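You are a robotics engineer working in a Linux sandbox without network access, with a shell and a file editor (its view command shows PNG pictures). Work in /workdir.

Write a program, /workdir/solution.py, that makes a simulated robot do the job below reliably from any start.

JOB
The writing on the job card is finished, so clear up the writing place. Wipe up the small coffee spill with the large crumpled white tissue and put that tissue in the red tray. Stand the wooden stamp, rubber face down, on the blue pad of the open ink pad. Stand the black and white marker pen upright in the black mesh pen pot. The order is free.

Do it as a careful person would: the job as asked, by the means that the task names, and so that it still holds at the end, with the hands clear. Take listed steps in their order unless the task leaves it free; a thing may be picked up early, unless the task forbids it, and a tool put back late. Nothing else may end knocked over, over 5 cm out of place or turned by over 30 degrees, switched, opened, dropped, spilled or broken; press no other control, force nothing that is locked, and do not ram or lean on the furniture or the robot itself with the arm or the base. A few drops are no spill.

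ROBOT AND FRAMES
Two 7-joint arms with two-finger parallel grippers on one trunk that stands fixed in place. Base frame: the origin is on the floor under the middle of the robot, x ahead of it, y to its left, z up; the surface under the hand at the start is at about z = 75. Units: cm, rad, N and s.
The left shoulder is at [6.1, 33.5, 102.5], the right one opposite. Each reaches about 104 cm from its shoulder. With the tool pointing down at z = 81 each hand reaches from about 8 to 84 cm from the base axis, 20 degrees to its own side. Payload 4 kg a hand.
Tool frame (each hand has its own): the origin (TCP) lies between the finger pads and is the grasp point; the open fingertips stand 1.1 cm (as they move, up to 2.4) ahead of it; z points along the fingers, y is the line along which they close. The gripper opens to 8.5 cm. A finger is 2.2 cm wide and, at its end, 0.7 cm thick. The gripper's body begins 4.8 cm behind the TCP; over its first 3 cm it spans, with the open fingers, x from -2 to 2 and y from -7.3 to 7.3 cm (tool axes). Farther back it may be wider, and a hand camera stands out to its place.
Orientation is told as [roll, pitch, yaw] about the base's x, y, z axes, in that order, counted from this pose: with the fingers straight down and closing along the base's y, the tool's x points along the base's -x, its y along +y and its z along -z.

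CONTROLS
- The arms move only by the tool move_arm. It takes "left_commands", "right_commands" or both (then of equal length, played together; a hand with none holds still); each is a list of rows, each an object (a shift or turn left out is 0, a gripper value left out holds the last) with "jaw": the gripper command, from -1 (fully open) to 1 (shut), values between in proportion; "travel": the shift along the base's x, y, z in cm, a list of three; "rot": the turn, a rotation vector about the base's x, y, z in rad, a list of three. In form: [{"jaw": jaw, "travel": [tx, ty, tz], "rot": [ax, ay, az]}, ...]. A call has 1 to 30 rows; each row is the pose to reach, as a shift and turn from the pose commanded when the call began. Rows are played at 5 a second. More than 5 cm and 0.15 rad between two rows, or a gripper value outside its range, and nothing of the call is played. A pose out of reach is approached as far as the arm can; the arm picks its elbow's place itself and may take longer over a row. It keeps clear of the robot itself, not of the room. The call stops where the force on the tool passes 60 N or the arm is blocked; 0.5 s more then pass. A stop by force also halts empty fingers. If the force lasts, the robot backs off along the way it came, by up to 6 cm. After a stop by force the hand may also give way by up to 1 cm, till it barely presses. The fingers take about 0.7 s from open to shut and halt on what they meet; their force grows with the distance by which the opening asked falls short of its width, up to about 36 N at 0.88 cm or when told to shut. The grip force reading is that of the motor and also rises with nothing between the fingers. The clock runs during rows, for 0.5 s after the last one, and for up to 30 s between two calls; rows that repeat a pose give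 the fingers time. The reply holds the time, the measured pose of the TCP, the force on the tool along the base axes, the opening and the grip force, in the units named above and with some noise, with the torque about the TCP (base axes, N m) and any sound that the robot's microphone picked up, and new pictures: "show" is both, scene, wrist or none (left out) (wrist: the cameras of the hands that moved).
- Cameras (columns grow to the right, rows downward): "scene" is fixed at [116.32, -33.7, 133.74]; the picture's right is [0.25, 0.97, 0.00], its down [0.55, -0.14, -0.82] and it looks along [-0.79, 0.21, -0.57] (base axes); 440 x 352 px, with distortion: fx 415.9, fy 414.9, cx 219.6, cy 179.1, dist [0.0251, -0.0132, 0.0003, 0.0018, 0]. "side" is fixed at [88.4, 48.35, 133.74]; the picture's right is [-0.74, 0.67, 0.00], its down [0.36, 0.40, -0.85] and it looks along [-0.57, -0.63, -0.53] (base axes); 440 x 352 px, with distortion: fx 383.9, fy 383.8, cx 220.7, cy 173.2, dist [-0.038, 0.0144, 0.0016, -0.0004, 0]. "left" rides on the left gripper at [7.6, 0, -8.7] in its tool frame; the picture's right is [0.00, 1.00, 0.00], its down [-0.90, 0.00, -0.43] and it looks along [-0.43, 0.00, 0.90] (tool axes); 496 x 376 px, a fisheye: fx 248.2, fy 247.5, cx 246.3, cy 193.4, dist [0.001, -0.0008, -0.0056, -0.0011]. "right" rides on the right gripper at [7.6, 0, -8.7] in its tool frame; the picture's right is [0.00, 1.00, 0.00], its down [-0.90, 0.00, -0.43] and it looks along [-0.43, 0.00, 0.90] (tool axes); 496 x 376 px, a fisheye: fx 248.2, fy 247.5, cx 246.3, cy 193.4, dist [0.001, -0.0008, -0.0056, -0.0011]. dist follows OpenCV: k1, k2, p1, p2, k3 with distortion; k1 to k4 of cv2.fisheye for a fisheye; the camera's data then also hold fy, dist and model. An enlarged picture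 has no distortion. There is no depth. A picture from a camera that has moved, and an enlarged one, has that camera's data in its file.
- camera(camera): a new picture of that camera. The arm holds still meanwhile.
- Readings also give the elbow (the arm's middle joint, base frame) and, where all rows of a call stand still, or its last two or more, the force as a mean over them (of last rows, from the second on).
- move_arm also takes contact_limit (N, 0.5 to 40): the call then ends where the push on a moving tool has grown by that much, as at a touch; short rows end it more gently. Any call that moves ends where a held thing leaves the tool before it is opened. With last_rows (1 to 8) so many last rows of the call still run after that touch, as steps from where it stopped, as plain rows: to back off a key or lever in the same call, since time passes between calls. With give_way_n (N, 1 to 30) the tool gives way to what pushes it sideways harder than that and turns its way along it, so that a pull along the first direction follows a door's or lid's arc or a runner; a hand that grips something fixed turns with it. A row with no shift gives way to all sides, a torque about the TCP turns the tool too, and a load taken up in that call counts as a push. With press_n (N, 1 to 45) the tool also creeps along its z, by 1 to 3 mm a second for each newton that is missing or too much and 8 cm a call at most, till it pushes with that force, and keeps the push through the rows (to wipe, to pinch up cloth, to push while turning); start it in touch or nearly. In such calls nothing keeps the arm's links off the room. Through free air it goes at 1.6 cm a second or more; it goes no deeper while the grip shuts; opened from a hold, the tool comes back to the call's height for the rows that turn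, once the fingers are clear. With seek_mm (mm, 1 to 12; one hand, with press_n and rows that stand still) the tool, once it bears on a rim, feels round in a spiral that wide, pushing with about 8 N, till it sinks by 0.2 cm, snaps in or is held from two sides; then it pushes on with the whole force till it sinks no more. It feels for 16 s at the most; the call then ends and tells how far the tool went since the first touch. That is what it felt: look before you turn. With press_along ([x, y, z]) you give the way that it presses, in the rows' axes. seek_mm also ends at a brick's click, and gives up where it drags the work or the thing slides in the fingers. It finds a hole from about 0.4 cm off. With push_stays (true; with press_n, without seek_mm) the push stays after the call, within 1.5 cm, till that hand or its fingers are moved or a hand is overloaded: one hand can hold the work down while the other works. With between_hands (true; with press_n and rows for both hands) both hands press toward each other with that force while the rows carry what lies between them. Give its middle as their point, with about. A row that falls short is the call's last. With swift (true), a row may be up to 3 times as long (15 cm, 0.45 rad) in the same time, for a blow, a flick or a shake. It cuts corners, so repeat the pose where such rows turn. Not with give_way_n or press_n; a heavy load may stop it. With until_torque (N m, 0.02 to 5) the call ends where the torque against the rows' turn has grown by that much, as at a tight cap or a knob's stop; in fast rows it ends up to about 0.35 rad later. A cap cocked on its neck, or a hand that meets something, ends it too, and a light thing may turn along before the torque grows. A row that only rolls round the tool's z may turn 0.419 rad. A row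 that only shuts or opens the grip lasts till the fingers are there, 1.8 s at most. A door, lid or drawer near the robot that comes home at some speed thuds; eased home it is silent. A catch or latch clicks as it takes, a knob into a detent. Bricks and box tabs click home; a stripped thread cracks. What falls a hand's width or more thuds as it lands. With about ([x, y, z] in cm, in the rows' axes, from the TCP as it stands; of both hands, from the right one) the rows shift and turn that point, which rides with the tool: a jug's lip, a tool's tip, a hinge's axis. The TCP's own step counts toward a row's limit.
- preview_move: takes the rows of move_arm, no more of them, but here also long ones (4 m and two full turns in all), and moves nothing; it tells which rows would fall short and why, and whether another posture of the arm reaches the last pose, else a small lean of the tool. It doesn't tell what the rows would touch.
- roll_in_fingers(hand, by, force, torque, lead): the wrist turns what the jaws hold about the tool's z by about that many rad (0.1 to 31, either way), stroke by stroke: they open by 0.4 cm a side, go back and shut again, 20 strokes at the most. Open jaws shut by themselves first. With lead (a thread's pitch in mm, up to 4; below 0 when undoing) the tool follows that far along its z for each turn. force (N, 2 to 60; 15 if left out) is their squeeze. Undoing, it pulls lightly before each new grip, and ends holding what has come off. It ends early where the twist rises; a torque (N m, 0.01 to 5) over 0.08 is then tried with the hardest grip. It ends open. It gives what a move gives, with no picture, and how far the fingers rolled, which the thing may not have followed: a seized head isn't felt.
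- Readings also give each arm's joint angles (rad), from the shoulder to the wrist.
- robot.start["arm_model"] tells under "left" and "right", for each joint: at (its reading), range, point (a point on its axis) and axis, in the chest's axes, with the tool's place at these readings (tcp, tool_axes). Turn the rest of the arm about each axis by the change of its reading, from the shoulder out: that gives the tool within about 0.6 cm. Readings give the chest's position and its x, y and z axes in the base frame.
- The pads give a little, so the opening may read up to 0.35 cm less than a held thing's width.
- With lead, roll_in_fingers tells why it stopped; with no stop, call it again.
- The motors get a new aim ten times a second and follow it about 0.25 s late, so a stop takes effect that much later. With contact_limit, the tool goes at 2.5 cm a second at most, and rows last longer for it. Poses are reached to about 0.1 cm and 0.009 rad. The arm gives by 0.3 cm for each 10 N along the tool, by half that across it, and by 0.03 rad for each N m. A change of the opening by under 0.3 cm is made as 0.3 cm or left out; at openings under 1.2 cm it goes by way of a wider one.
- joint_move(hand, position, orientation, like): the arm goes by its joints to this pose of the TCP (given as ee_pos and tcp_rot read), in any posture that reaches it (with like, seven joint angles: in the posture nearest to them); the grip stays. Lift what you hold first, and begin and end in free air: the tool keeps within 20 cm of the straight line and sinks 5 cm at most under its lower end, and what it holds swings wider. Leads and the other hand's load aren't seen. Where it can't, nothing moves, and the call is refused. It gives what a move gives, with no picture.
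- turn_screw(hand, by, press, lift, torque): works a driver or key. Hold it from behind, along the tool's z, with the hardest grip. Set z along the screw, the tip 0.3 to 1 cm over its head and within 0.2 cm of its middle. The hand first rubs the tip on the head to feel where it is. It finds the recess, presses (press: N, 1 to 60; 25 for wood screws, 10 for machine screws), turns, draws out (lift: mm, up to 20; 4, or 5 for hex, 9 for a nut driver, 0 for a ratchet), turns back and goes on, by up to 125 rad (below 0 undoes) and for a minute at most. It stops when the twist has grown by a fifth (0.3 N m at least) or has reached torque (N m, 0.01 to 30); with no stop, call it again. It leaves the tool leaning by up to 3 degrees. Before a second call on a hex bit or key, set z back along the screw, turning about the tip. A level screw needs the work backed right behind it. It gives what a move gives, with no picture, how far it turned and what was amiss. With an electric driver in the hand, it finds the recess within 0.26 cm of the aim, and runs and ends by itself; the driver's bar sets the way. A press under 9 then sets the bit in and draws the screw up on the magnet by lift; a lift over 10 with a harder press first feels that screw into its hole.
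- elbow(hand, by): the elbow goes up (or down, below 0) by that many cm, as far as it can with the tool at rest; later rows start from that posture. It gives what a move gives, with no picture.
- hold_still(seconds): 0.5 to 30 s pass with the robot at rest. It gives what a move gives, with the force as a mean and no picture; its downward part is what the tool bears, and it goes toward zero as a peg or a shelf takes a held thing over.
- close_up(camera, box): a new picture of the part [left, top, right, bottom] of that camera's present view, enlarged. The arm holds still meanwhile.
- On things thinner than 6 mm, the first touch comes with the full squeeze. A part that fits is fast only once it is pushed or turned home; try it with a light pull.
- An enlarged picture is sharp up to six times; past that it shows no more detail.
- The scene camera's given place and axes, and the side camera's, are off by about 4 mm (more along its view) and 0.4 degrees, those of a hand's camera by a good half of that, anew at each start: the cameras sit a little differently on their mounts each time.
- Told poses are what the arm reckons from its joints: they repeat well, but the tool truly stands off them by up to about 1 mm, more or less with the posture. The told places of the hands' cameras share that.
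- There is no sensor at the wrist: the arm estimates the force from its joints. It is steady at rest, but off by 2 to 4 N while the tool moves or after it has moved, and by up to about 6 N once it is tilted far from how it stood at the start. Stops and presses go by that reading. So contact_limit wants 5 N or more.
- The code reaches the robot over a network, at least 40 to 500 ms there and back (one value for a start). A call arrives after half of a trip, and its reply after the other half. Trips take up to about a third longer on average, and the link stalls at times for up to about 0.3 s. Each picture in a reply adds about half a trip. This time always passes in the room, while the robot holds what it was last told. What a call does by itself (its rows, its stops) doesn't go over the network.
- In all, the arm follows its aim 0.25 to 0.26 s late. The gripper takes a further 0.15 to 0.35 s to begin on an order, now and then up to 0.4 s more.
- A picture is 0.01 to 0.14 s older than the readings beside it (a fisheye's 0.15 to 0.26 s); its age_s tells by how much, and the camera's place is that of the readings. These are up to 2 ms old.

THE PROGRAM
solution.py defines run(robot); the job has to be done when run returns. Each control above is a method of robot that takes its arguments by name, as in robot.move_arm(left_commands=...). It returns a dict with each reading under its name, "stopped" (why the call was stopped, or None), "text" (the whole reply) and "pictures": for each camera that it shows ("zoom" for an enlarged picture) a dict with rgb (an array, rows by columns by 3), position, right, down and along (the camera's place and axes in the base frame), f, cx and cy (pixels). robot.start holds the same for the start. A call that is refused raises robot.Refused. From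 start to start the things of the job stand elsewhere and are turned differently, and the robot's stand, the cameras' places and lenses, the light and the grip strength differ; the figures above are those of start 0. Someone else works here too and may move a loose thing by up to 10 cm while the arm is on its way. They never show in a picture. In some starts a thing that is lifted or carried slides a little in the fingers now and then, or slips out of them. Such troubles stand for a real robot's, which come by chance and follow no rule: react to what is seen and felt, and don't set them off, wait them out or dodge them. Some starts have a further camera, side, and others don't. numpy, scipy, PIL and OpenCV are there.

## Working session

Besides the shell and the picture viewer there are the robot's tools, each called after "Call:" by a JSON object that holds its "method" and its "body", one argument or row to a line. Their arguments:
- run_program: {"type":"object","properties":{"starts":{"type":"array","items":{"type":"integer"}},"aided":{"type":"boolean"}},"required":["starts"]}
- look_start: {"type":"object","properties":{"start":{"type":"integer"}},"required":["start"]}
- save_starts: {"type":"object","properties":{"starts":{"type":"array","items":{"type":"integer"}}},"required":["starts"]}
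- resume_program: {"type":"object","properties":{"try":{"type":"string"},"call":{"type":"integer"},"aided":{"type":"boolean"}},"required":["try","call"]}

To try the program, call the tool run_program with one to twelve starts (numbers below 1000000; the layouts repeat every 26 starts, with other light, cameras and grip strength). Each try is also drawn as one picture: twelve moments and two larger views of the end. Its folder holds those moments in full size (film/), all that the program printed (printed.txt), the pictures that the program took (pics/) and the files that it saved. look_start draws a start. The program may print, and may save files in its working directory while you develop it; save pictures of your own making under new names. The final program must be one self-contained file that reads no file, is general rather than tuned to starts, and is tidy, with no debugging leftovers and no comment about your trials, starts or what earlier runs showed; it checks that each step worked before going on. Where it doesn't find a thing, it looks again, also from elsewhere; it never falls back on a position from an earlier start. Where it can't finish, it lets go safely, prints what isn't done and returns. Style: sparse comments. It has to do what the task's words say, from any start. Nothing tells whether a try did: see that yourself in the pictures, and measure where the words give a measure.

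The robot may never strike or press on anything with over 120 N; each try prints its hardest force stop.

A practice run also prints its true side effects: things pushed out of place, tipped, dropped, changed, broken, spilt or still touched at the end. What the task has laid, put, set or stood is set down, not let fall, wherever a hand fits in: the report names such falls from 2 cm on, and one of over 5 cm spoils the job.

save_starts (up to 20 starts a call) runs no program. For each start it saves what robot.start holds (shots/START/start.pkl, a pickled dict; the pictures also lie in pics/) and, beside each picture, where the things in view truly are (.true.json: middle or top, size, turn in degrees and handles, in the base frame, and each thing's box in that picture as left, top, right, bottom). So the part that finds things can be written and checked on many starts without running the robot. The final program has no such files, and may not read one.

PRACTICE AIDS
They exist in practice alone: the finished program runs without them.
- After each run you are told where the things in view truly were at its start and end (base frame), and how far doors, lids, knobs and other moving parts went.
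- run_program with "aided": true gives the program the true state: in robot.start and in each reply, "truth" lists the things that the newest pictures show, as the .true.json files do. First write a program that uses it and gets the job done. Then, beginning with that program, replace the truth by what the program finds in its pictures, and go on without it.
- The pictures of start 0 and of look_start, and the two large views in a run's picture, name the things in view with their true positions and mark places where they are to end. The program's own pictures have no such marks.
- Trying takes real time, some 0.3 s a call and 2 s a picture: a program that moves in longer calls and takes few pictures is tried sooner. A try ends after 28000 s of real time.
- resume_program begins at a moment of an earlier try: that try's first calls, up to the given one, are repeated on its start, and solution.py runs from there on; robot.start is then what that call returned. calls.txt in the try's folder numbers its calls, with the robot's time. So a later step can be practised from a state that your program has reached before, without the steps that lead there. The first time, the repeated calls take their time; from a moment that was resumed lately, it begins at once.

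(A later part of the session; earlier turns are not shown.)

```bash
cd /workdir/dev && ls && cat build.sh lg.sh && wc -l p1.py p2.py p3.py wrap.py && cat p1.py
```

```text
base.py
build.sh
col.py
e1.py
e2.py
e3.py
e4.py
e5.py
e6.py
ed.py
es.sh
exp2_base.py
exp_base.py
full.py
head.py
left_a.png
left_b.png
lg.sh
mkexp.sh
mkexp2.sh
p1.py
p2.py
p3.py
right_a.png
right_b.png
rp.py
scene_a.png
scene_b.png
scene_c.png
sheet.py
t1.py
t2.py
t3.py
t4.py
truth.py
v.png
wrap.py
#!/bin/bash
# build.sh final | dev [skip...]
cd /workdir/dev
cat p1.py p2.py p3.py > full.py
if [ "$1" = final ]; then cp full.py ../solution.py; else { cat full.py; echo "SKIP='${*:2}'"; cat wrap.py; } > ../solution.py; fi
python3 -m pyflakes full.py 2>/dev/null; python3 -c "import ast;ast.parse(open('../solution.py').read())"; wc -l full.py
#!/bin/bash
for d in /workdir/runs/$1*; do echo "== $(basename $d) previews failed: $(grep -c preview: $d/log.txt)"; grep -v preview: $d/log.txt | grep -vE "${2:-find .*err \(-?0\.[0-5],-?0\.[0-5]\)|\|[0-9]\] find [a-z]* \(|marker_first False|plan [0-9]\.|grip [0-9]}" | cut -c1-130 | head -${3:-40}; done
  416 p1.py
  261 p2.py
  509 p3.py
  110 wrap.py
 1296 total
"""Clears the writing place: stamp onto the ink pad, marker into the pen pot,
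spill wiped up with the tissue, tissue into the red tray.

The right arm does the work and finds everything with its hand camera.
Units are cm and rad. A hand pose is [x, y, z, yaw, pitch].
"""
from contextlib import suppress
from dataclasses import dataclass

import cv2
import numpy as np
from scipy import ndimage
from scipy.spatial.transform import Rotation

TABLE = 75.0
UP = np.array([0.0, 0.0, 1.0])
DOWN = np.diag([-1.0, 1.0, -1.0])
WORK_AREA = (16.0, 84.0, -68.0, 36.0)

PAD_SIZE, PAD_TOP = (9.6, 5.8), TABLE + 1.4
TRAY_SIZE, TRAY_FLOOR, TRAY_RIM = (11.0, 8.5), TABLE + 0.4, TABLE + 2.8
POT_RADIUS, POT_FLOOR, POT_RIM = 4.0, TABLE + 0.4, TABLE + 9.8
CARD_SIZE = (12.7, 9.0)
STAMP_BLOCK, STAMP_KNOB, STAMP_HEIGHT = (6.0, 3.2), 6.4, 7.8
MARKER_LENGTH, MARKER_RADIUS, MARKER_CAP, MARKER_PLUG = 13.5, 0.9, 4.9, 0.85


# ---------------------------------------------------------------- geometry

def ramp(value, zero, one):
    return np.clip((value - zero) / (one - zero), 0, 1)


def wrap(angle, period=2 * np.pi):
    return (angle + period / 2) % period - period / 2


def heading(angle):
    return np.array([np.cos(angle), np.sin(angle), 0.0])


def turn(yaw, pitch=0.0, roll=0.0):
    return Rotation.from_euler("xyz", [roll, pitch, yaw]).as_matrix()


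def axes(pose):
    """Tool axes. The camera is on the side opposite to heading(yaw); a pitch above 0 points the fingers to that side."""
    return turn(pose[3], pose[4]) @ DOWN


def pose_at(point, yaw, pitch=0.0, offset=(0.0, 0.0, 0.0)):
    """The hand pose that puts `offset` (tool frame) at `point`."""
    return np.r_[np.asarray(point) - turn(yaw, pitch) @ DOWN @ np.asarray(offset), yaw, pitch]


def shifted(pose, shift):
    return pose + np.r_[shift, 0.0, 0.0]


def apart(a, b):
    return float(np.hypot(a[0] - b[0], a[1] - b[1]))


def box_corners(xs, ys, zs):
    return np.array([[x, y, z] for x in xs for y in ys for z in zs], float)


def finger_reach(width):
    """How far the fingertips stand ahead of the TCP."""
    return np.sqrt(5.7 ** 2 - (width / 2 - 0.6) ** 2) - 3.3


def climb(score, start, steps, halvings=4):
    """Pattern search for a maximum."""
    best, steps = np.array(start, float), np.array(steps, float)
    top = score(best)
    for _ in range(halvings):
        for _ in range(12):
            before = top
            for step in np.r_[np.diag(steps), -np.diag(steps)]:
                value = score(best + step)
                if value > top:
                    best, top = best + step, value
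            if top == before:
                break
        steps /= 2
    return best, top


@dataclass
class Thing:
    at: np.ndarray
    yaw: float = 0.0
    score: float = 0.0
    size: tuple = (0.0, 0.0)
    lying: str = ""

    def local(self, points):
        return (np.asarray(points) - self.at) @ turn(self.yaw)


class Grid:
    def __init__(self, area, step):
        self.step = step
        self.x, self.y = np.meshgrid(np.arange(area[0], area[1] + step / 2, step),
                                     np.arange(area[2], area[3] + step / 2, step), indexing="ij")

    @classmethod
    def around(cls, point, radius, step):
        if point is None:
            return cls(WORK_AREA, step)
        return cls((point[0] - radius, point[0] + radius, point[1] - radius, point[1] + radius), step)

    def points(self, z):
        return np.stack([self.x, self.y, np.full_like(self.x, z)], -1)

    def disc(self, radius):
        size = 2 * int(round(radius / self.step)) + 1
        return cv2.getStructuringElement(cv2.MORPH_ELLIPSE, (size, size))

    def patch(self, radius, yaw=0.0):
        """Coordinates of a kernel's cells along and across the direction yaw."""
        line = np.arange(-int(radius / self.step), int(radius / self.step) + 1) * self.step
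        x, y = np.meshgrid(line, line, indexing="ij")
        return x * np.cos(yaw) + y * np.sin(yaw), y * np.cos(yaw) - x * np.sin(yaw)


# ---------------------------------------------------------------- pictures

class View:
    """A picture with colours taken relative to the green table's."""

    def __init__(self, picture, pose=None, width=None):
        self.camera, self.pose = picture, pose
        self.frame = np.array([picture["right"], picture["down"], picture["along"]], float).T
        rgb = cv2.GaussianBlur(picture["rgb"].astype(np.float32), (0, 0), 0.7) + 2
        r, g, b = rgb.transpose(2, 0, 1)
        green = (g > 1.35 * r) & (g > 0.85 * b) & (g > 25)
        table = np.median(rgb[green], 0) if green.sum() > 200 else np.array([50.0, 110.0, 106.0])
        cast = float(table[2] / table[1] / 0.96)
        r, g, b = r * cast / table[1], g / table[1], b / cast / table[1]
        self.rgb = np.dstack([r, g, b]).astype(np.float32)
        red, blue = r / g, b / g
        neutral = ramp(red, 0.68, 0.88) * ramp(red, 1.45, 1.25) * ramp(blue, 1.3, 1.15)
        self.maps = {
            "table": ramp(red, 0.9, 0.8) * ramp(blue, 1.2, 1.1) * ramp(blue, 0.75, 0.85) * ramp(g, 0.35, 0.5),
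            "blue": ramp(blue, 1.2, 1.4) * ramp(red, 1.1, 0.95),
            "red": ramp(red, 1.4, 1.8) * ramp(blue, 0.68, 0.78),
            "wood": ramp(r / b, 1.25, 1.5) * ramp(red, 0.95, 1.05) * ramp(red, 1.7, 1.55) * ramp(blue, 0.9, 0.82) * ramp(g, 0.25, 0.4),
            "pale": ramp(g, 1.05, 1.45) * ramp(red, 0.84, 0.93) * ramp(r / b, 1.55, 1.35) * ramp(blue, 1.2, 1.1),
            "soaked": ramp(g, 0.55, 0.75) * ramp(red, 0.9, 0.98) * ramp(red, 1.8, 1.55) * ramp(blue, 1.15, 1.05),
            "dark": ramp(g, 1.45, 1.1) * np.maximum(neutral * ramp(r / b, 1.6, 1.35), ramp(g, 0.6, 0.4) * ramp(red, 1.6, 1.3)),
            "stain": ramp(g, 0.95, 0.6) * ramp(red, 0.6, 0.8) * ramp(red, 1.7, 1.5),
        }
        self.maps["tray"] = np.maximum(self.maps["red"], ndimage.binary_fill_holes(self.maps["red"] > 0.5))
        self.clear = self._clear_of_hand(width)

    def _clear_of_hand(self, width):
        rows, columns = self.rgb.shape[:2]
        clear = np.ones((rows, columns), np.uint8)
        if self.pose is None:
            return clear
        v, u = np.mgrid[:rows, :columns]
        clear[np.hypot(u - self.camera["cx"], v - self.camera["cy"]) > 0.98 * self.camera["f"]] = 0
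        tool, tip = axes(self.pose).T, finger_reach(width)
        for side in (-1, 1):
            finger = np.r_[box_corners((-1.35, 1.35), side * (width / 2 + np.array([-0.25, 1.0])), (tip + 0.2, tip - 4.5)),
                           box_corners((-1.5, 1.5), (side * (width / 2 + 1.9),), (tip - 2.5,))]
            links = box_corners((-2, 2.1), side * (width / 2 + np.array([0.0, 2.0, 4.5])), (tip - 4.6, -7.5))
            for part in (finger, links):
                cv2.fillConvexPoly(clear, cv2.convexHull(self.project(self.pose[:3] + part @ tool).astype(np.int32)), 0)
        clear[int(self.project(self.pose[:3] + np.array([0.0, 0.0, -2.5]) @ tool)[1]):] = 0
        return clear

    def project(self, points):
        c = self.camera
        x, y, z = np.moveaxis((np.asarray(points, float) - c["position"]) @ self.frame, -1, 0)
        k = c.get("dist", (0, 0, 0, 0, 0))
        if c.get("model") == "fisheye":
            r = np.hypot(x, y) + 1e-9
            t = np.minimum(np.arctan2(r, z), 1.4)
            s = t * t
            scale = t * (1 + s * (k[0] + s * (k[1] + s * (k[2] + s * k[3])))) / r
            x, y = x * scale, y * scale
        else:
            z = np.maximum(z, 1e-3)
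            x, y = x / z, y / z
            s = np.minimum(x * x + y * y, 1.0)
            scale = 1 + s * (k[0] + s * (k[1] + s * k[4]))
            x, y = (x * scale + 2 * k[2] * x * y + k[3] * (s + 2 * x * x),
                    y * scale + 2 * k[3] * x * y + k[2] * (s + 2 * y * y))
        return np.stack([c["cx"] + c["f"] * x, c["cy"] + c.get("fy", c["f"]) * y], -1)

    def sample(self, image, points):
        """Values of an image at a 2-D array of points, and where these are in plain view."""
        pixels = np.clip(self.project(points), -10, 5000).astype(np.float32)
        values = cv2.remap(image, pixels, None, cv2.INTER_LINEAR, borderMode=cv2.BORDER_REPLICATE)
        return values, cv2.remap(self.clear, pixels, None, cv2.INTER_NEAREST) > 0

    def hide(self, spheres):
        """Leaves out what lies behind spheres that ride with the tool."""
        for sphere in spheres:
            centre = self.pose[:3] + axes(self.pose) @ sphere[:3]
            radius = self.camera["f"] * sphere[3] / np.linalg.norm(centre - self.camera["position"])
            cv2.circle(self.clear, tuple(int(c) for c in self.project(centre)), int(radius), 0, -1)


def plan_view(views, colour, grid, z, unseen, least=False):
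    """A colour map projected onto the level z: the mean over the views, or the least."""
    stack = np.ma.stack([np.ma.masked_array(values, ~seen) for values, seen in
                         (view.sample(view.maps[colour], grid.points(z)) for view in views)])
    return (stack.min(0) if least else stack.mean(0)).filled(unseen).astype(np.float32)


def box(u, v, length, width, middle=0.0):
    return ramp(length / 2 - abs(u - middle), -0.15, 0.15) * ramp(width / 2 - abs(v), -0.15, 0.15)


def ring(u, v, inner, outer):
    r = np.hypot(u, v)
    return ramp(r - inner, -0.15, 0.15) * ramp(outer - r, -0.15, 0.15)


def unit(kernel):
    return kernel / kernel.sum()


def outlined(u, v, length, width, middle=0.0, border=1.2):
    inside = box(u, v, length, width, middle)
    return unit(inside) - unit(box(u, v, length + 2 * border, width + 2 * border, middle) - inside)


def match(views, near, layers, kernels, period, least, z=TABLE):
    """Finds the place and turn at which kernels(u, v) fit the layers (a colour and the levels it shows at) best."""
    reach = 9.0

    def best(grid, yaws, margin):
        maps = [np.min([plan_view(views, colour, grid, level, 0.45) for level in levels], 0) for colour, *levels in layers]
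        found = None
        for yaw in yaws:
            fit = sum(cv2.filter2D(image, -1, kernel.astype(np.float32), borderType=cv2.BORDER_REPLICATE)
                      for image, kernel in zip(maps, kernels(*grid.patch(reach, yaw))))
            if margin:
                fit[:margin] = fit[-margin:] = fit[:, :margin] = fit[:, -margin:] = -1
            cell = np.unravel_index(fit.argmax(), fit.shape)
            if found is None or fit[cell] > found.score:
                found = Thing(np.array([grid.x[cell], grid.y[cell], z]), yaw, float(fit[cell]))
        return found

    rough = best(Grid.around(near, 21, 0.4 if period else 0.2), np.arange(0, period, np.radians(10)) if period else [0.0], 0)
    fine = best(Grid.around(rough.at, reach + 1.2, 0.15), rough.yaw + np.radians(np.arange(-7.5, 8, 1.5) if period else [0]), int(reach / 0.15))
    return fine if fine.score > least else None


# ---------------------------------------------------------------- finding the things

def find_pad(views, near=None):
    length, width = np.add(PAD_SIZE, 0.75)  # the pad's dark frame looks blue as well
    return match(views, near, [("blue", PAD_TOP)], lambda u, v: [outlined(u, v, length, width)], np.pi, 0.55, PAD_TOP)


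def find_tray(views, near=None):
    return match(views, near, [("tray", TRAY_RIM, TABLE)], lambda u, v: [outlined(u, v, *TRAY_SIZE)], np.pi, 0.6, TRAY_FLOOR)


def find_card(views, near=None):
    return match(views, near, [("pale", TABLE)], lambda u, v: [outlined(u, v, *CARD_SIZE)], np.pi, 0.45)


def find_pot(views, near=None):
    def kernels(u, v):
        rim = unit(ring(u, v, 3.5, 4.0)) - 0.65 * unit(ring(u, v, 4.25, 4.9)) - 0.35 * unit(ring(u, v, 2.7, 3.25))
        return [0.7 * rim, 0.3 * (unit(ring(u, v, -1, 3.6)) - unit(ring(u, v, 4.2, 5.2)))]
    return match(views, near, [("dark", POT_RIM - 0.2), ("dark", POT_FLOOR)], kernels, 0, 0.25, POT_FLOOR)


def find_marker(views, near=None):
    """The marker lying down; its yaw points to the cap."""
    barrel = MARKER_LENGTH - MARKER_CAP - MARKER_PLUG

    def kernels(u, v):
        cap = outlined(u, v, MARKER_CAP, 2 * MARKER_RADIUS, (MARKER_LENGTH - MARKER_CAP) / 2, 0.8)
        plug = outlined(u, v, MARKER_PLUG, 1.6, (MARKER_PLUG - MARKER_LENGTH) / 2, 0.6)
        white = unit(box(u, v, barrel, 1.5, (MARKER_PLUG - MARKER_CAP) / 2))
        return [0.5 * cap + 0.2 * plug, 0.3 * white]
    level = TABLE + MARKER_RADIUS
    return match(views, near, [("dark", level + 0.2), ("pale", level + 0.4)], kernels, 2 * np.pi, 0.58, level)


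def find_spill(views, near=None):
    def kernels(u, v):
        return [0.6 * unit(ring(u, v, -1, 0.9)) - 0.6 * unit(ring(u, v, 2.4, 3.4)), 0.4 * unit(ring(u, v, 2.4, 3.4))]
    spill = match(views, near, [("stain", TABLE), ("table", TABLE)], kernels, 0, 0.72)
    if spill:
        grid = Grid.around(spill.at, 2.6, 0.1)
        stain = plan_view(views, "stain", grid, TABLE, 0) > 0.4
        if stain.any():
            spill.at = grid.points(TABLE)[stain].mean(0)
    return spill


def blob_shape(points):
    """Middle, direction, length and width of a cloud of points on a level."""
    middle = points.mean(0)
    along = np.linalg.eigh(np.cov((points - middle)[:, :2].T))[1][:, 1]
    thing = Thing(middle, float(np.arctan2(along[1], along[0])))
    low, high = np.percentile(thing.local(points), [1, 99], axis=0)
    thing.at = middle + turn(thing.yaw) @ ((low + high) / 2)
    thing.size = tuple((high - low)[:2])
    return thing


def find_tissue(views, near=None, card=None, colour="pale"):
    """A pale, narrow blob. Broad pale things (card, mug, cloth, tub) and the marker are taken away first."""
    grid, level = Grid.around(near, 22, 0.2), TABLE + 1.4
    pale = plan_view(views, colour, grid, level, -1, least=True)
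    unseen = pale < 0
    mask = cv2.morphologyEx((pale > 0.4).astype(np.uint8), cv2.MORPH_CLOSE, grid.disc(0.2))
    solid = ndimage.binary_fill_holes(cv2.morphologyEx(mask, cv2.MORPH_CLOSE, grid.disc(0.4))).astype(np.uint8)
    broad = np.zeros_like(mask)
    for yaw in np.radians(np.arange(0, 90, 7.5)):
        broad |= cv2.morphologyEx(solid, cv2.MORPH_OPEN, (box(*grid.patch(5, yaw), 5.8, 5.8) > 0.5).astype(np.uint8))
    mask[cv2.dilate(broad, grid.disc(0.4)) > 0] = 0
    if card:
        eye = views[-1].camera["position"]
        behind = eye + (grid.points(level) - eye) * (eye[2] - TABLE) / (eye[2] - level)
        u, v, _ = np.moveaxis(card.local(behind), -1, 0)
        mask[box(u, v, CARD_SIZE[0] + 1, CARD_SIZE[1] + 1) > 0.5] = 0
    labels, count = ndimage.label(cv2.morphologyEx(mask, cv2.MORPH_OPEN, grid.disc(0.4)))
    ground = np.maximum(plan_view(views, "table", grid, level, 0.5), plan_view(views, "red", grid, level, 0))
    found = []
    for label in range(1, count + 1):
        blob = labels == label
        area = blob.sum() * grid.step ** 2
        if not 5 < area < 60:
            continue
        thing = blob_shape(grid.points(level)[blob])
        border = (cv2.dilate(blob.astype(np.uint8), grid.disc(1.4)) > cv2.dilate(blob.astype(np.uint8), grid.disc(0.6)))
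        thing.score = float(ground[border].mean() * ramp(area, 3, 14 if colour == "pale" else 8) * ramp(thing.size[0], 17, 14)
                            * ramp(thing.size[1], 1.2, 2.0) * ramp(thing.size[1], 9, 3.5) * (1 - unseen[border].mean()))
        if near is not None:
            thing.score *= float(ramp(apart(thing.at, near), 45, 0))
        found.append(thing)
    best = max(found, key=lambda thing: thing.score, default=None)
    return best if best and best.score > 0.4 else None


def lathe(*rings):
    angles = np.linspace(0, 2 * np.pi, 14, endpoint=False)
    return np.array([[r * np.cos(a), r * np.sin(a), z] for z, r in rings for a in angles])


STAMP_PARTS = [box_corners((-2.85, 2.85), (-1.45, 1.45), (0.6, 2.3)), lathe((2.3, 0.9), (4.9, 0.85)),
               lathe((4.9, 0.85), (STAMP_KNOB, 1.52), (7.6, 1.35), (STAMP_HEIGHT, 0.4))]
STAMP_POINTS = np.concatenate(STAMP_PARTS) - STAMP_KNOB * UP
STAMP_SPLITS = np.cumsum([len(part) for part in STAMP_PARTS])[:-1]
# The stamp's resting attitudes, with the knob's height; when it lies, its foot is toward +x.
STAMP_RESTS = {"": (np.eye(3), STAMP_KNOB),
               "side": (turn(0, -np.pi / 2) @ turn(np.pi / 2), 1.6),
               "end": (turn(0, -np.pi / 2 - 0.33), 1.6)}


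class Outline:
    """Tells how well the stamp, in some pose, covers the wood-coloured patch near a point of a view."""

    def __init__(self, view, point, ignore=None):
        self.view = view
        around = view.project(point + box_corners((-8, 8), (-8, 8), (-2, 2)))
        self.corner = np.clip(around.min(0), 0, np.array(view.clear.shape[::-1]) - 8).astype(int)
        far = np.maximum(around.max(0).astype(int), self.corner + 8)
        window = np.s_[self.corner[1]:far[1], self.corner[0]:far[0]]
        wood = (view.maps["wood"][window] > 0.5).astype(np.uint8)
        wood = cv2.morphologyEx(wood, cv2.MORPH_CLOSE, np.ones((3, 3), np.uint8))
        labels, count = ndimage.label(ndimage.binary_fill_holes(wood))
        areas = np.bincount(labels.ravel(), minlength=2)[1:]
        self.counts = view.clear[window] > 0
        if ignore is not None:
            self.counts &= ~ignore[window] | (labels > 0)
        wood = np.isin(labels, 1 + np.flatnonzero(areas > 0.1 * areas.max())).astype(np.float32)
        blur = 0.2 * view.camera["f"] / np.linalg.norm(point - view.camera["position"])
        self.wood = cv2.GaussianBlur(wood, (0, 0), blur) * self.counts
        self.area = self.wood.sum()

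    def overlap(self, knob, attitude):
        pixels = (self.view.project(knob + STAMP_POINTS @ attitude.T) - self.corner) * 8
        drawn = np.zeros(self.wood.shape, np.uint8)
        for part in np.split(pixels.astype(np.int32), STAMP_SPLITS):
            cv2.fillConvexPoly(drawn, cv2.convexHull(part), 1, shift=3)
        drawn = (drawn > 0) & self.counts
        shared = self.wood[drawn].sum()
        return shared / max(1, np.count_nonzero(drawn) + self.area - shared)


def find_stamp(views, near=None, ground=lambda point: TABLE):
    """The stamp, standing or lying; its place is that of the knob."""
    grid = Grid.around(near, 21, 0.25)
    found = []
    for view in views:
        wood = (plan_view([view], "wood", grid, TABLE + 3, 0) > 0.5).astype(np.uint8)
        labels, count = ndimage.label(cv2.morphologyEx(wood, cv2.MORPH_CLOSE, grid.disc(0.5)))
        for label in range(1, count + 1):
            if not 7 < (labels == label).sum() * grid.step ** 2 < 50:
                continue
            middle = grid.points(TABLE + 3)[labels == label].mean(0)
            outline, floor = Outline(view, middle), ground(middle)
            for lying, (attitude, height) in STAMP_RESTS.items():
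                def fit(p):
                    return outline.overlap(np.array([p[0], p[1], floor + height]), turn(p[2]) @ attitude)
                yaws = np.arange(0, 2 * np.pi if lying else np.pi, np.pi / 6)
                first = max((np.r_[(middle - (3.4 if lying else 0) * heading(yaw))[:2], yaw] for yaw in yaws), key=fit)
                p, score = climb(fit, first, (0.8, 0.8, 0.25))
                seen = view.sample(view.maps["wood"], (middle + box_corners((-3, 0, 3), (-3, 0, 3), (0,)))[None])[1].mean()
                score *= (0.96 if lying else 1) * (0.7 + 0.3 * seen)
                found.append(Thing(np.array([p[0], p[1], floor + height]), p[2], score, lying=lying))
    best = max(found, key=lambda thing: thing.score, default=None)
    return best if best and best.score > 0.5 else None
```

```bash
cd /workdir/dev && cat p2.py
```

```text
def held_stamp(view, knob, attitude):
    """Refines the pose of the stamp in the fingers; returns knob, attitude and the fit."""
    tool = axes(view.pose)
    outline = Outline(view, knob - 3 * attitude[:, 2], ignore=view.maps["dark"] > 0.5)

    def placed(p):
        swing = Rotation.from_rotvec(p[3] * tool[:, 1]).as_matrix()
        return knob + tool @ p[:3], swing @ attitude @ turn(p[4])

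    def fit(p):
        return outline.overlap(*placed(p)) - 0.01 * (p[0] ** 2 + 10 * p[1] ** 2 + p[2] ** 2) - 0.15 * min(abs(p[3]), 0.2)
    firsts = [np.array([0, 0, slide, swing, 0.0]) for slide in (0, 0.8) for swing in np.radians(np.arange(-60, 61, 10))]
    p, score = max((climb(fit, first, (0.3, 0.15, 0.4, 0.1, 0.15)) for first in sorted(firsts, key=fit)[-2:]), key=lambda r: r[1])
    return (*placed(p), score)


def held_marker(view, grip, free, cap_out):
    """The marker's angle from the tool's z toward its x and its free end (tool frame), from where its
    colours change. `grip` is the gripped point and `free` the length that was left ahead of it."""
    tool = axes(view.pose)
    eye = (view.camera["position"] - view.pose[:3]) @ tool
    bearings = np.radians(np.arange(-62, 18, 0.1))
    rays = eye * [1, 0, 1] + 14 * np.stack([np.sin(bearings), 0 * bearings, np.cos(bearings)], -1)
    strip = rays[:, None] + np.linspace(-0.45, 0.45, 7)[:, None] * [0, 1, 0]
    profile = np.log(np.median(view.sample(view.rgb, view.pose[:3] + strip @ tool.T)[0], 1))
    total = np.r_[np.zeros((1, 3)), np.cumsum(profile, 0)]
    edges = np.cumsum(np.maximum(0, np.abs(ndimage.gaussian_filter1d(profile, 3, 0, order=1)).max(1) - 0.015))
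    angle, ahead, aside = (a.ravel() for a in np.meshgrid(np.radians(np.arange(-30, 66, 1.0)),
                                                          free + np.arange(-2.5, 2.6, 0.1), np.arange(-0.6, 0.7, 0.15)))
    along, normal = np.stack([np.sin(angle), np.cos(angle)], -1), np.stack([np.cos(angle), -np.sin(angle)], -1)
    end = grip[[0, 2]] + ahead[:, None] * along + aside[:, None] * normal

    def index(back):
        ray = end - back * along + 0.85 * normal - eye[[0, 2]]
        return np.clip((np.arctan2(ray[:, 0], ray[:, 1]) - bearings[0]) / (bearings[1] - bearings[0]), 14, len(bearings) - 15).astype(int)

    def mean(a, b):
        a, b = np.minimum(a, b), np.maximum(a, b) + 1
        return (total[b] - total[a]) / (b - a)[:, None]

    def rise(i):
        return (mean(i + 1, i + 4) - mean(i - 4, i - 1) + mean(i + 1, i + 12) - mean(i - 12, i - 1)) / 2
    outer, inner = (MARKER_CAP, MARKER_PLUG) if cap_out else (MARKER_PLUG, MARKER_CAP)
    tip, first, second = index(0), index(outer), index(MARKER_LENGTH - inner)
    score = (np.clip(-rise(first)[:, 1], -1, 1.2) + 0.7 * np.clip(rise(second)[:, 1], -1, 1.2)
             + 0.7 * np.clip(rise(tip).max(1), -1, 1.0) + 0.5 * np.clip((mean(first, second) - mean(tip, first))[:, 1], -1, 1.2)
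             - np.maximum(0, edges[tip - 9] - edges[first + 9]) - 0.6 * aside ** 2 - 0.03 * (ahead - free) ** 2)
    best = score.argmax()
    return float(angle[best]), np.array([end[best, 0], 0, end[best, 1]]), float(score[best])


def stain_left(view, centre):
    """Area, worst place and seen share of what is browner than the table round `centre`."""
    grid = Grid.around(centre, 8, 0.1)
    points = grid.points(TABLE)
    rgb, seen = view.sample(view.rgb, points)
    others = np.maximum.reduce([view.sample(view.maps[name], points)[0] for name in ("red", "blue", "pale", "soaked")])
    seen &= cv2.dilate((others > 0.5).astype(np.uint8), grid.disc(0.6)) == 0
    if not seen.any():
        return 0.0, centre, 0.0
    distance = np.hypot(grid.x - centre[0], grid.y - centre[1])
    brown = ndimage.gaussian_filter(np.log(rgb[..., 1] / rgb[..., 2]), 1.5)
    brown -= np.median(brown[seen])
    stain = seen & (distance < 5.5) & (brown > 0.05)
    worst = points.reshape(-1, 3)[ndimage.gaussian_filter(stain * brown ** 2, 8).argmax()] if stain.any() else centre
    return float(stain.sum() * grid.step ** 2), worst, float(seen[distance < 3].mean())


def tissue_in_tray(view, tray):
    """Whether the soaked tissue shows inside the tray's rim and hardly any of it beyond."""
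    grid = Grid.around(tray.at, 9, 0.1)
    labels, _ = ndimage.label(plan_view([view], "soaked", grid, TRAY_RIM, 0) > 0.5)
    u, v, _ = np.moveaxis(tray.local(grid.points(TRAY_RIM)), -1, 0)
    inside, outside = (box(u, v, *np.add(TRAY_SIZE, more)) > 0.5 for more in (-1.0, 0.6))
    areas = np.bincount(labels[inside], minlength=2)[1:] * grid.step ** 2
    tissue = np.isin(labels, 1 + np.flatnonzero(areas > 0.5))
    return areas.max() > 2.5 and (tissue & ~outside).sum() * grid.step ** 2 < 1.0


# ---------------------------------------------------------------- room for the hand

class Room:
    """Obstacles: whatever no camera has seen through to the bare table counts as taken."""

    def __init__(self):
        self.grid = Grid((8, 96, -88, 52), 1.0)
        self.levels = np.arange(TABLE + 0.5, TABLE + 40)
        self.cells = np.stack([self.grid.points(z) for z in self.levels], 2)
        self.solid = self.cells[..., 2] < TABLE + 28
        self.distance = None

    def carve(self, view):
        bare = cv2.erode((view.maps["table"] > 0.5).astype(np.uint8) & view.clear, np.ones((5, 5), np.uint8), borderValue=0)
        u, v = np.round(view.project(self.cells[self.solid])).T
        u, v = np.clip(u, 0, bare.shape[1] - 1).astype(int), np.clip(v, 0, bare.shape[0] - 1).astype(int)
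        self.solid[self.solid] = bare[v, u] == 0
        self.solid = np.logical_and.accumulate(self.solid, 2)
        self.distance = None

    def forget(self, point, radius):
        self.solid[np.hypot(self.grid.x - point[0], self.grid.y - point[1]) < radius] = False
        self.distance = None

    def near_edge(self):
        return int(np.argmax((~self.solid[..., 0]).sum(1) > 25))

    def gaps(self, points):
        if self.distance is None:
            solid = self.solid.copy()
            solid[:self.near_edge() + 4] = False
            self.distance = ndimage.distance_transform_edt(~solid)
        return ndimage.map_coordinates(self.distance, (points - self.cells[0, 0, 0]).T, order=1, mode="nearest")


def hand_spheres(width, fingers):
    """The hand as spheres (x, y, z, radius) in the tool frame."""
    spheres = [(0, 0, -7, 3.3), (0, 0, -11, 4.4), (0, 0, -16, 4.8), (0, 0, -22, 4.8), (0, 0, -30, 5.5),
               (8.2, 0, -10, 2.7), (-5, 0, -10.5, 3.0)]
    for side in (-1, 1):
        spheres += [(6, 2 * side, -16, 3.3), (0, side * (width / 4 + 3.2), -6.3, 2.2)]
        if fingers:
            spheres += [(0, side * (width / 2 + 1.3), -3, 1.8), (0, side * (width / 2 + 0.4), finger_reach(width) - 1.1, 1.2)]
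    return np.array(spheres, float)


# ---------------------------------------------------------------- the arm

class Setback(Exception):
    """A step went wrong; the task it belongs to can be begun again."""


class OutOfReach(Setback):
    pass


def between(start, poses, stride, swing):
    path = []
    for pose in poses:
        change = pose - start
        count = max(1, int(np.ceil(max(np.linalg.norm(change[:3]) / stride, np.hypot(*change[3:]) / swing))))
        path += [start + change * (k + 1) / count for k in range(count)]
        start = pose
    return path


class Arm:
    def __init__(self, robot, side):
        self.robot, self.side = robot, side
        self._note(robot.start, np.zeros(5), False)
        chest = np.array(robot.start["chest position"])
        model = robot.start["arm_model"][side]
        joints = np.array(model["point"])
        self.shoulder = chest + joints[1]
        self.span = np.linalg.norm(joints[3] - joints[1]) + np.linalg.norm(joints[5] - joints[3])
        self.hand_length = np.linalg.norm(model["tcp"] - joints[5])

    def _note(self, reply, aim, played):
        """Takes in a reply. Rows count from the last aim if the arm got there, else from the reading."""
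        roll, pitch, yaw = reply[self.side + "_tcp_rot"]
        self.reply = reply
        self.pose = np.r_[reply[self.side + "_ee_pos"], aim[3] + wrap(yaw - aim[3]), pitch]
        error = self.pose - aim
        there = played and np.linalg.norm(error[:3]) < 0.4 and np.abs([roll, *error[3:]]).max() < 0.015
        self.aim, self.tool = (aim, axes(aim)) if there else (self.pose, turn(yaw, pitch, roll) @ DOWN)

    @property
    def width(self):
        return self.reply[self.side + "_gripper_width"]

    @property
    def force(self):
        return np.array(self.reply[self.side + "_contact_force"])

    def strain(self, pose):
        """A cost that grows as the elbow or the wrist's roll nears the end of its range."""
        x, y, z = pose[:3] - self.hand_length * axes(pose)[:, 2] - self.shoulder
        stretch = np.sqrt(x * x + y * y + z * z) / self.span
        roll = pose[3] + 2.5 - 0.8 * np.arctan2(y, x)
        excess = np.array([(stretch - 0.92) / 0.015, (stretch - 0.965) / 0.004, (0.45 - stretch) / 0.025, (abs(roll) - 2.3) / 0.15])
        return float((np.maximum(excess, 0) ** 2).sum())

    def _rows(self, path, width=None):
        rows, last = [], np.zeros(3)
        for pose, opening in zip(path, np.broadcast_to(width, len(path))):
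            vector = Rotation.from_matrix(axes(pose) @ self.tool.T).as_rotvec()
            other = vector * (1 - 2 * np.pi / max(np.linalg.norm(vector), 1e-6))
            last = min(vector, other, key=lambda v: np.linalg.norm(v - last))
            rows.append({"travel": (pose - self.aim)[:3].tolist(), "rot": last.tolist()})
            if opening is not None:
                rows[-1]["jaw"] = float(np.clip(1 - opening / 4.25, -1, 1))
        return {self.side + "_commands": rows}

    def can_reach(self, poses):
        try:
            reply = self.robot.preview_move(**self._rows(between(self.pose, poses, 30, 0.7)))
        except self.robot.Refused:
            return False
        return "fall short" not in reply["text"]

    def play(self, path, width=None, **options):
        """Plays poses as rows; returns why the arm stopped early, if it did."""
        for first in range(0, len(path), 30):
            rows = path[first:first + 30]
            last = first + 30 >= len(path)
            extra = {key: value for key, value in options.items() if last or key != "show"}
            try:
                reply = self.robot.move_arm(**self._rows(rows, width), **extra)
            except self.robot.Refused as refusal:
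                raise Setback(f"a move was refused: {refusal}") from None
            self._note(reply, rows[-1], not reply["stopped"])
            if reply["stopped"]:
                return reply["stopped"]
        return None

    def must_play(self, path, width=None, **options):
        stopped = self.play(path, width, **options)
        if stopped:
            raise Setback(stopped)

    def move(self, *poses, stride=4.0, width=None, look=False):
        """A move through free air; with look, returns the hand camera's view at its end."""
        path = between(self.pose, poses, stride, 0.033 * max(stride, 3))
        self.must_play(path + path[-1:] * 2 * look, width, **({"show": "wrist"} if look else {}))
        error = self.pose - poses[-1]
        if np.linalg.norm(error[:3]) > 1.5 or np.abs(error[3:]).max() > 0.12:
            raise OutOfReach("the arm fell short of its aim")
        return self._view(self.reply) if look else None

    def take_posture(self, pose, joints):
        """Goes to a pose in the posture nearest to these joint angles."""
        try:
            reply = self.robot.joint_move(hand=self.side, position=pose[:3].tolist(), orientation=[0.0, pose[4], pose[3]], like=joints)
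        except self.robot.Refused as refusal:
            raise Setback(f"a move was refused: {refusal}") from None
        self._note(reply, pose, False)

    def feel(self, goal, stride=0.5, limit=6):
        """Moves toward the goal till something is touched; returns the distance left."""
        for _ in range(3):
            resting = self.force
            stopped = self.play(between(self.pose, [goal], stride, 0.1), contact_limit=limit)
            left = float(np.linalg.norm(self.pose[:3] - goal[:3]))
            if stopped and "force" not in stopped:
                raise Setback(stopped)
            if not stopped or left < 0.3:
                break
            stopped = self.play(between(self.pose, [self.pose + (goal - self.pose) * min(1, 0.5 / left)], 0.17, 0.1), contact_limit=limit)
            if stopped or np.linalg.norm(self.force - resting) > limit:
                break
        return float(np.linalg.norm(self.pose[:3] - goal[:3]))

    def grip(self, width):
        self.play([self.aim] * 5, width)
        if self.reply[self.side + "_gripper_force"] < 5 and abs(self.width - width) > 0.5:
            self.play([self.aim] * 3, width)
        return self.width

    def _view(self, reply):
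        return View(reply["pictures"][self.side], self.pose, self.width)
```

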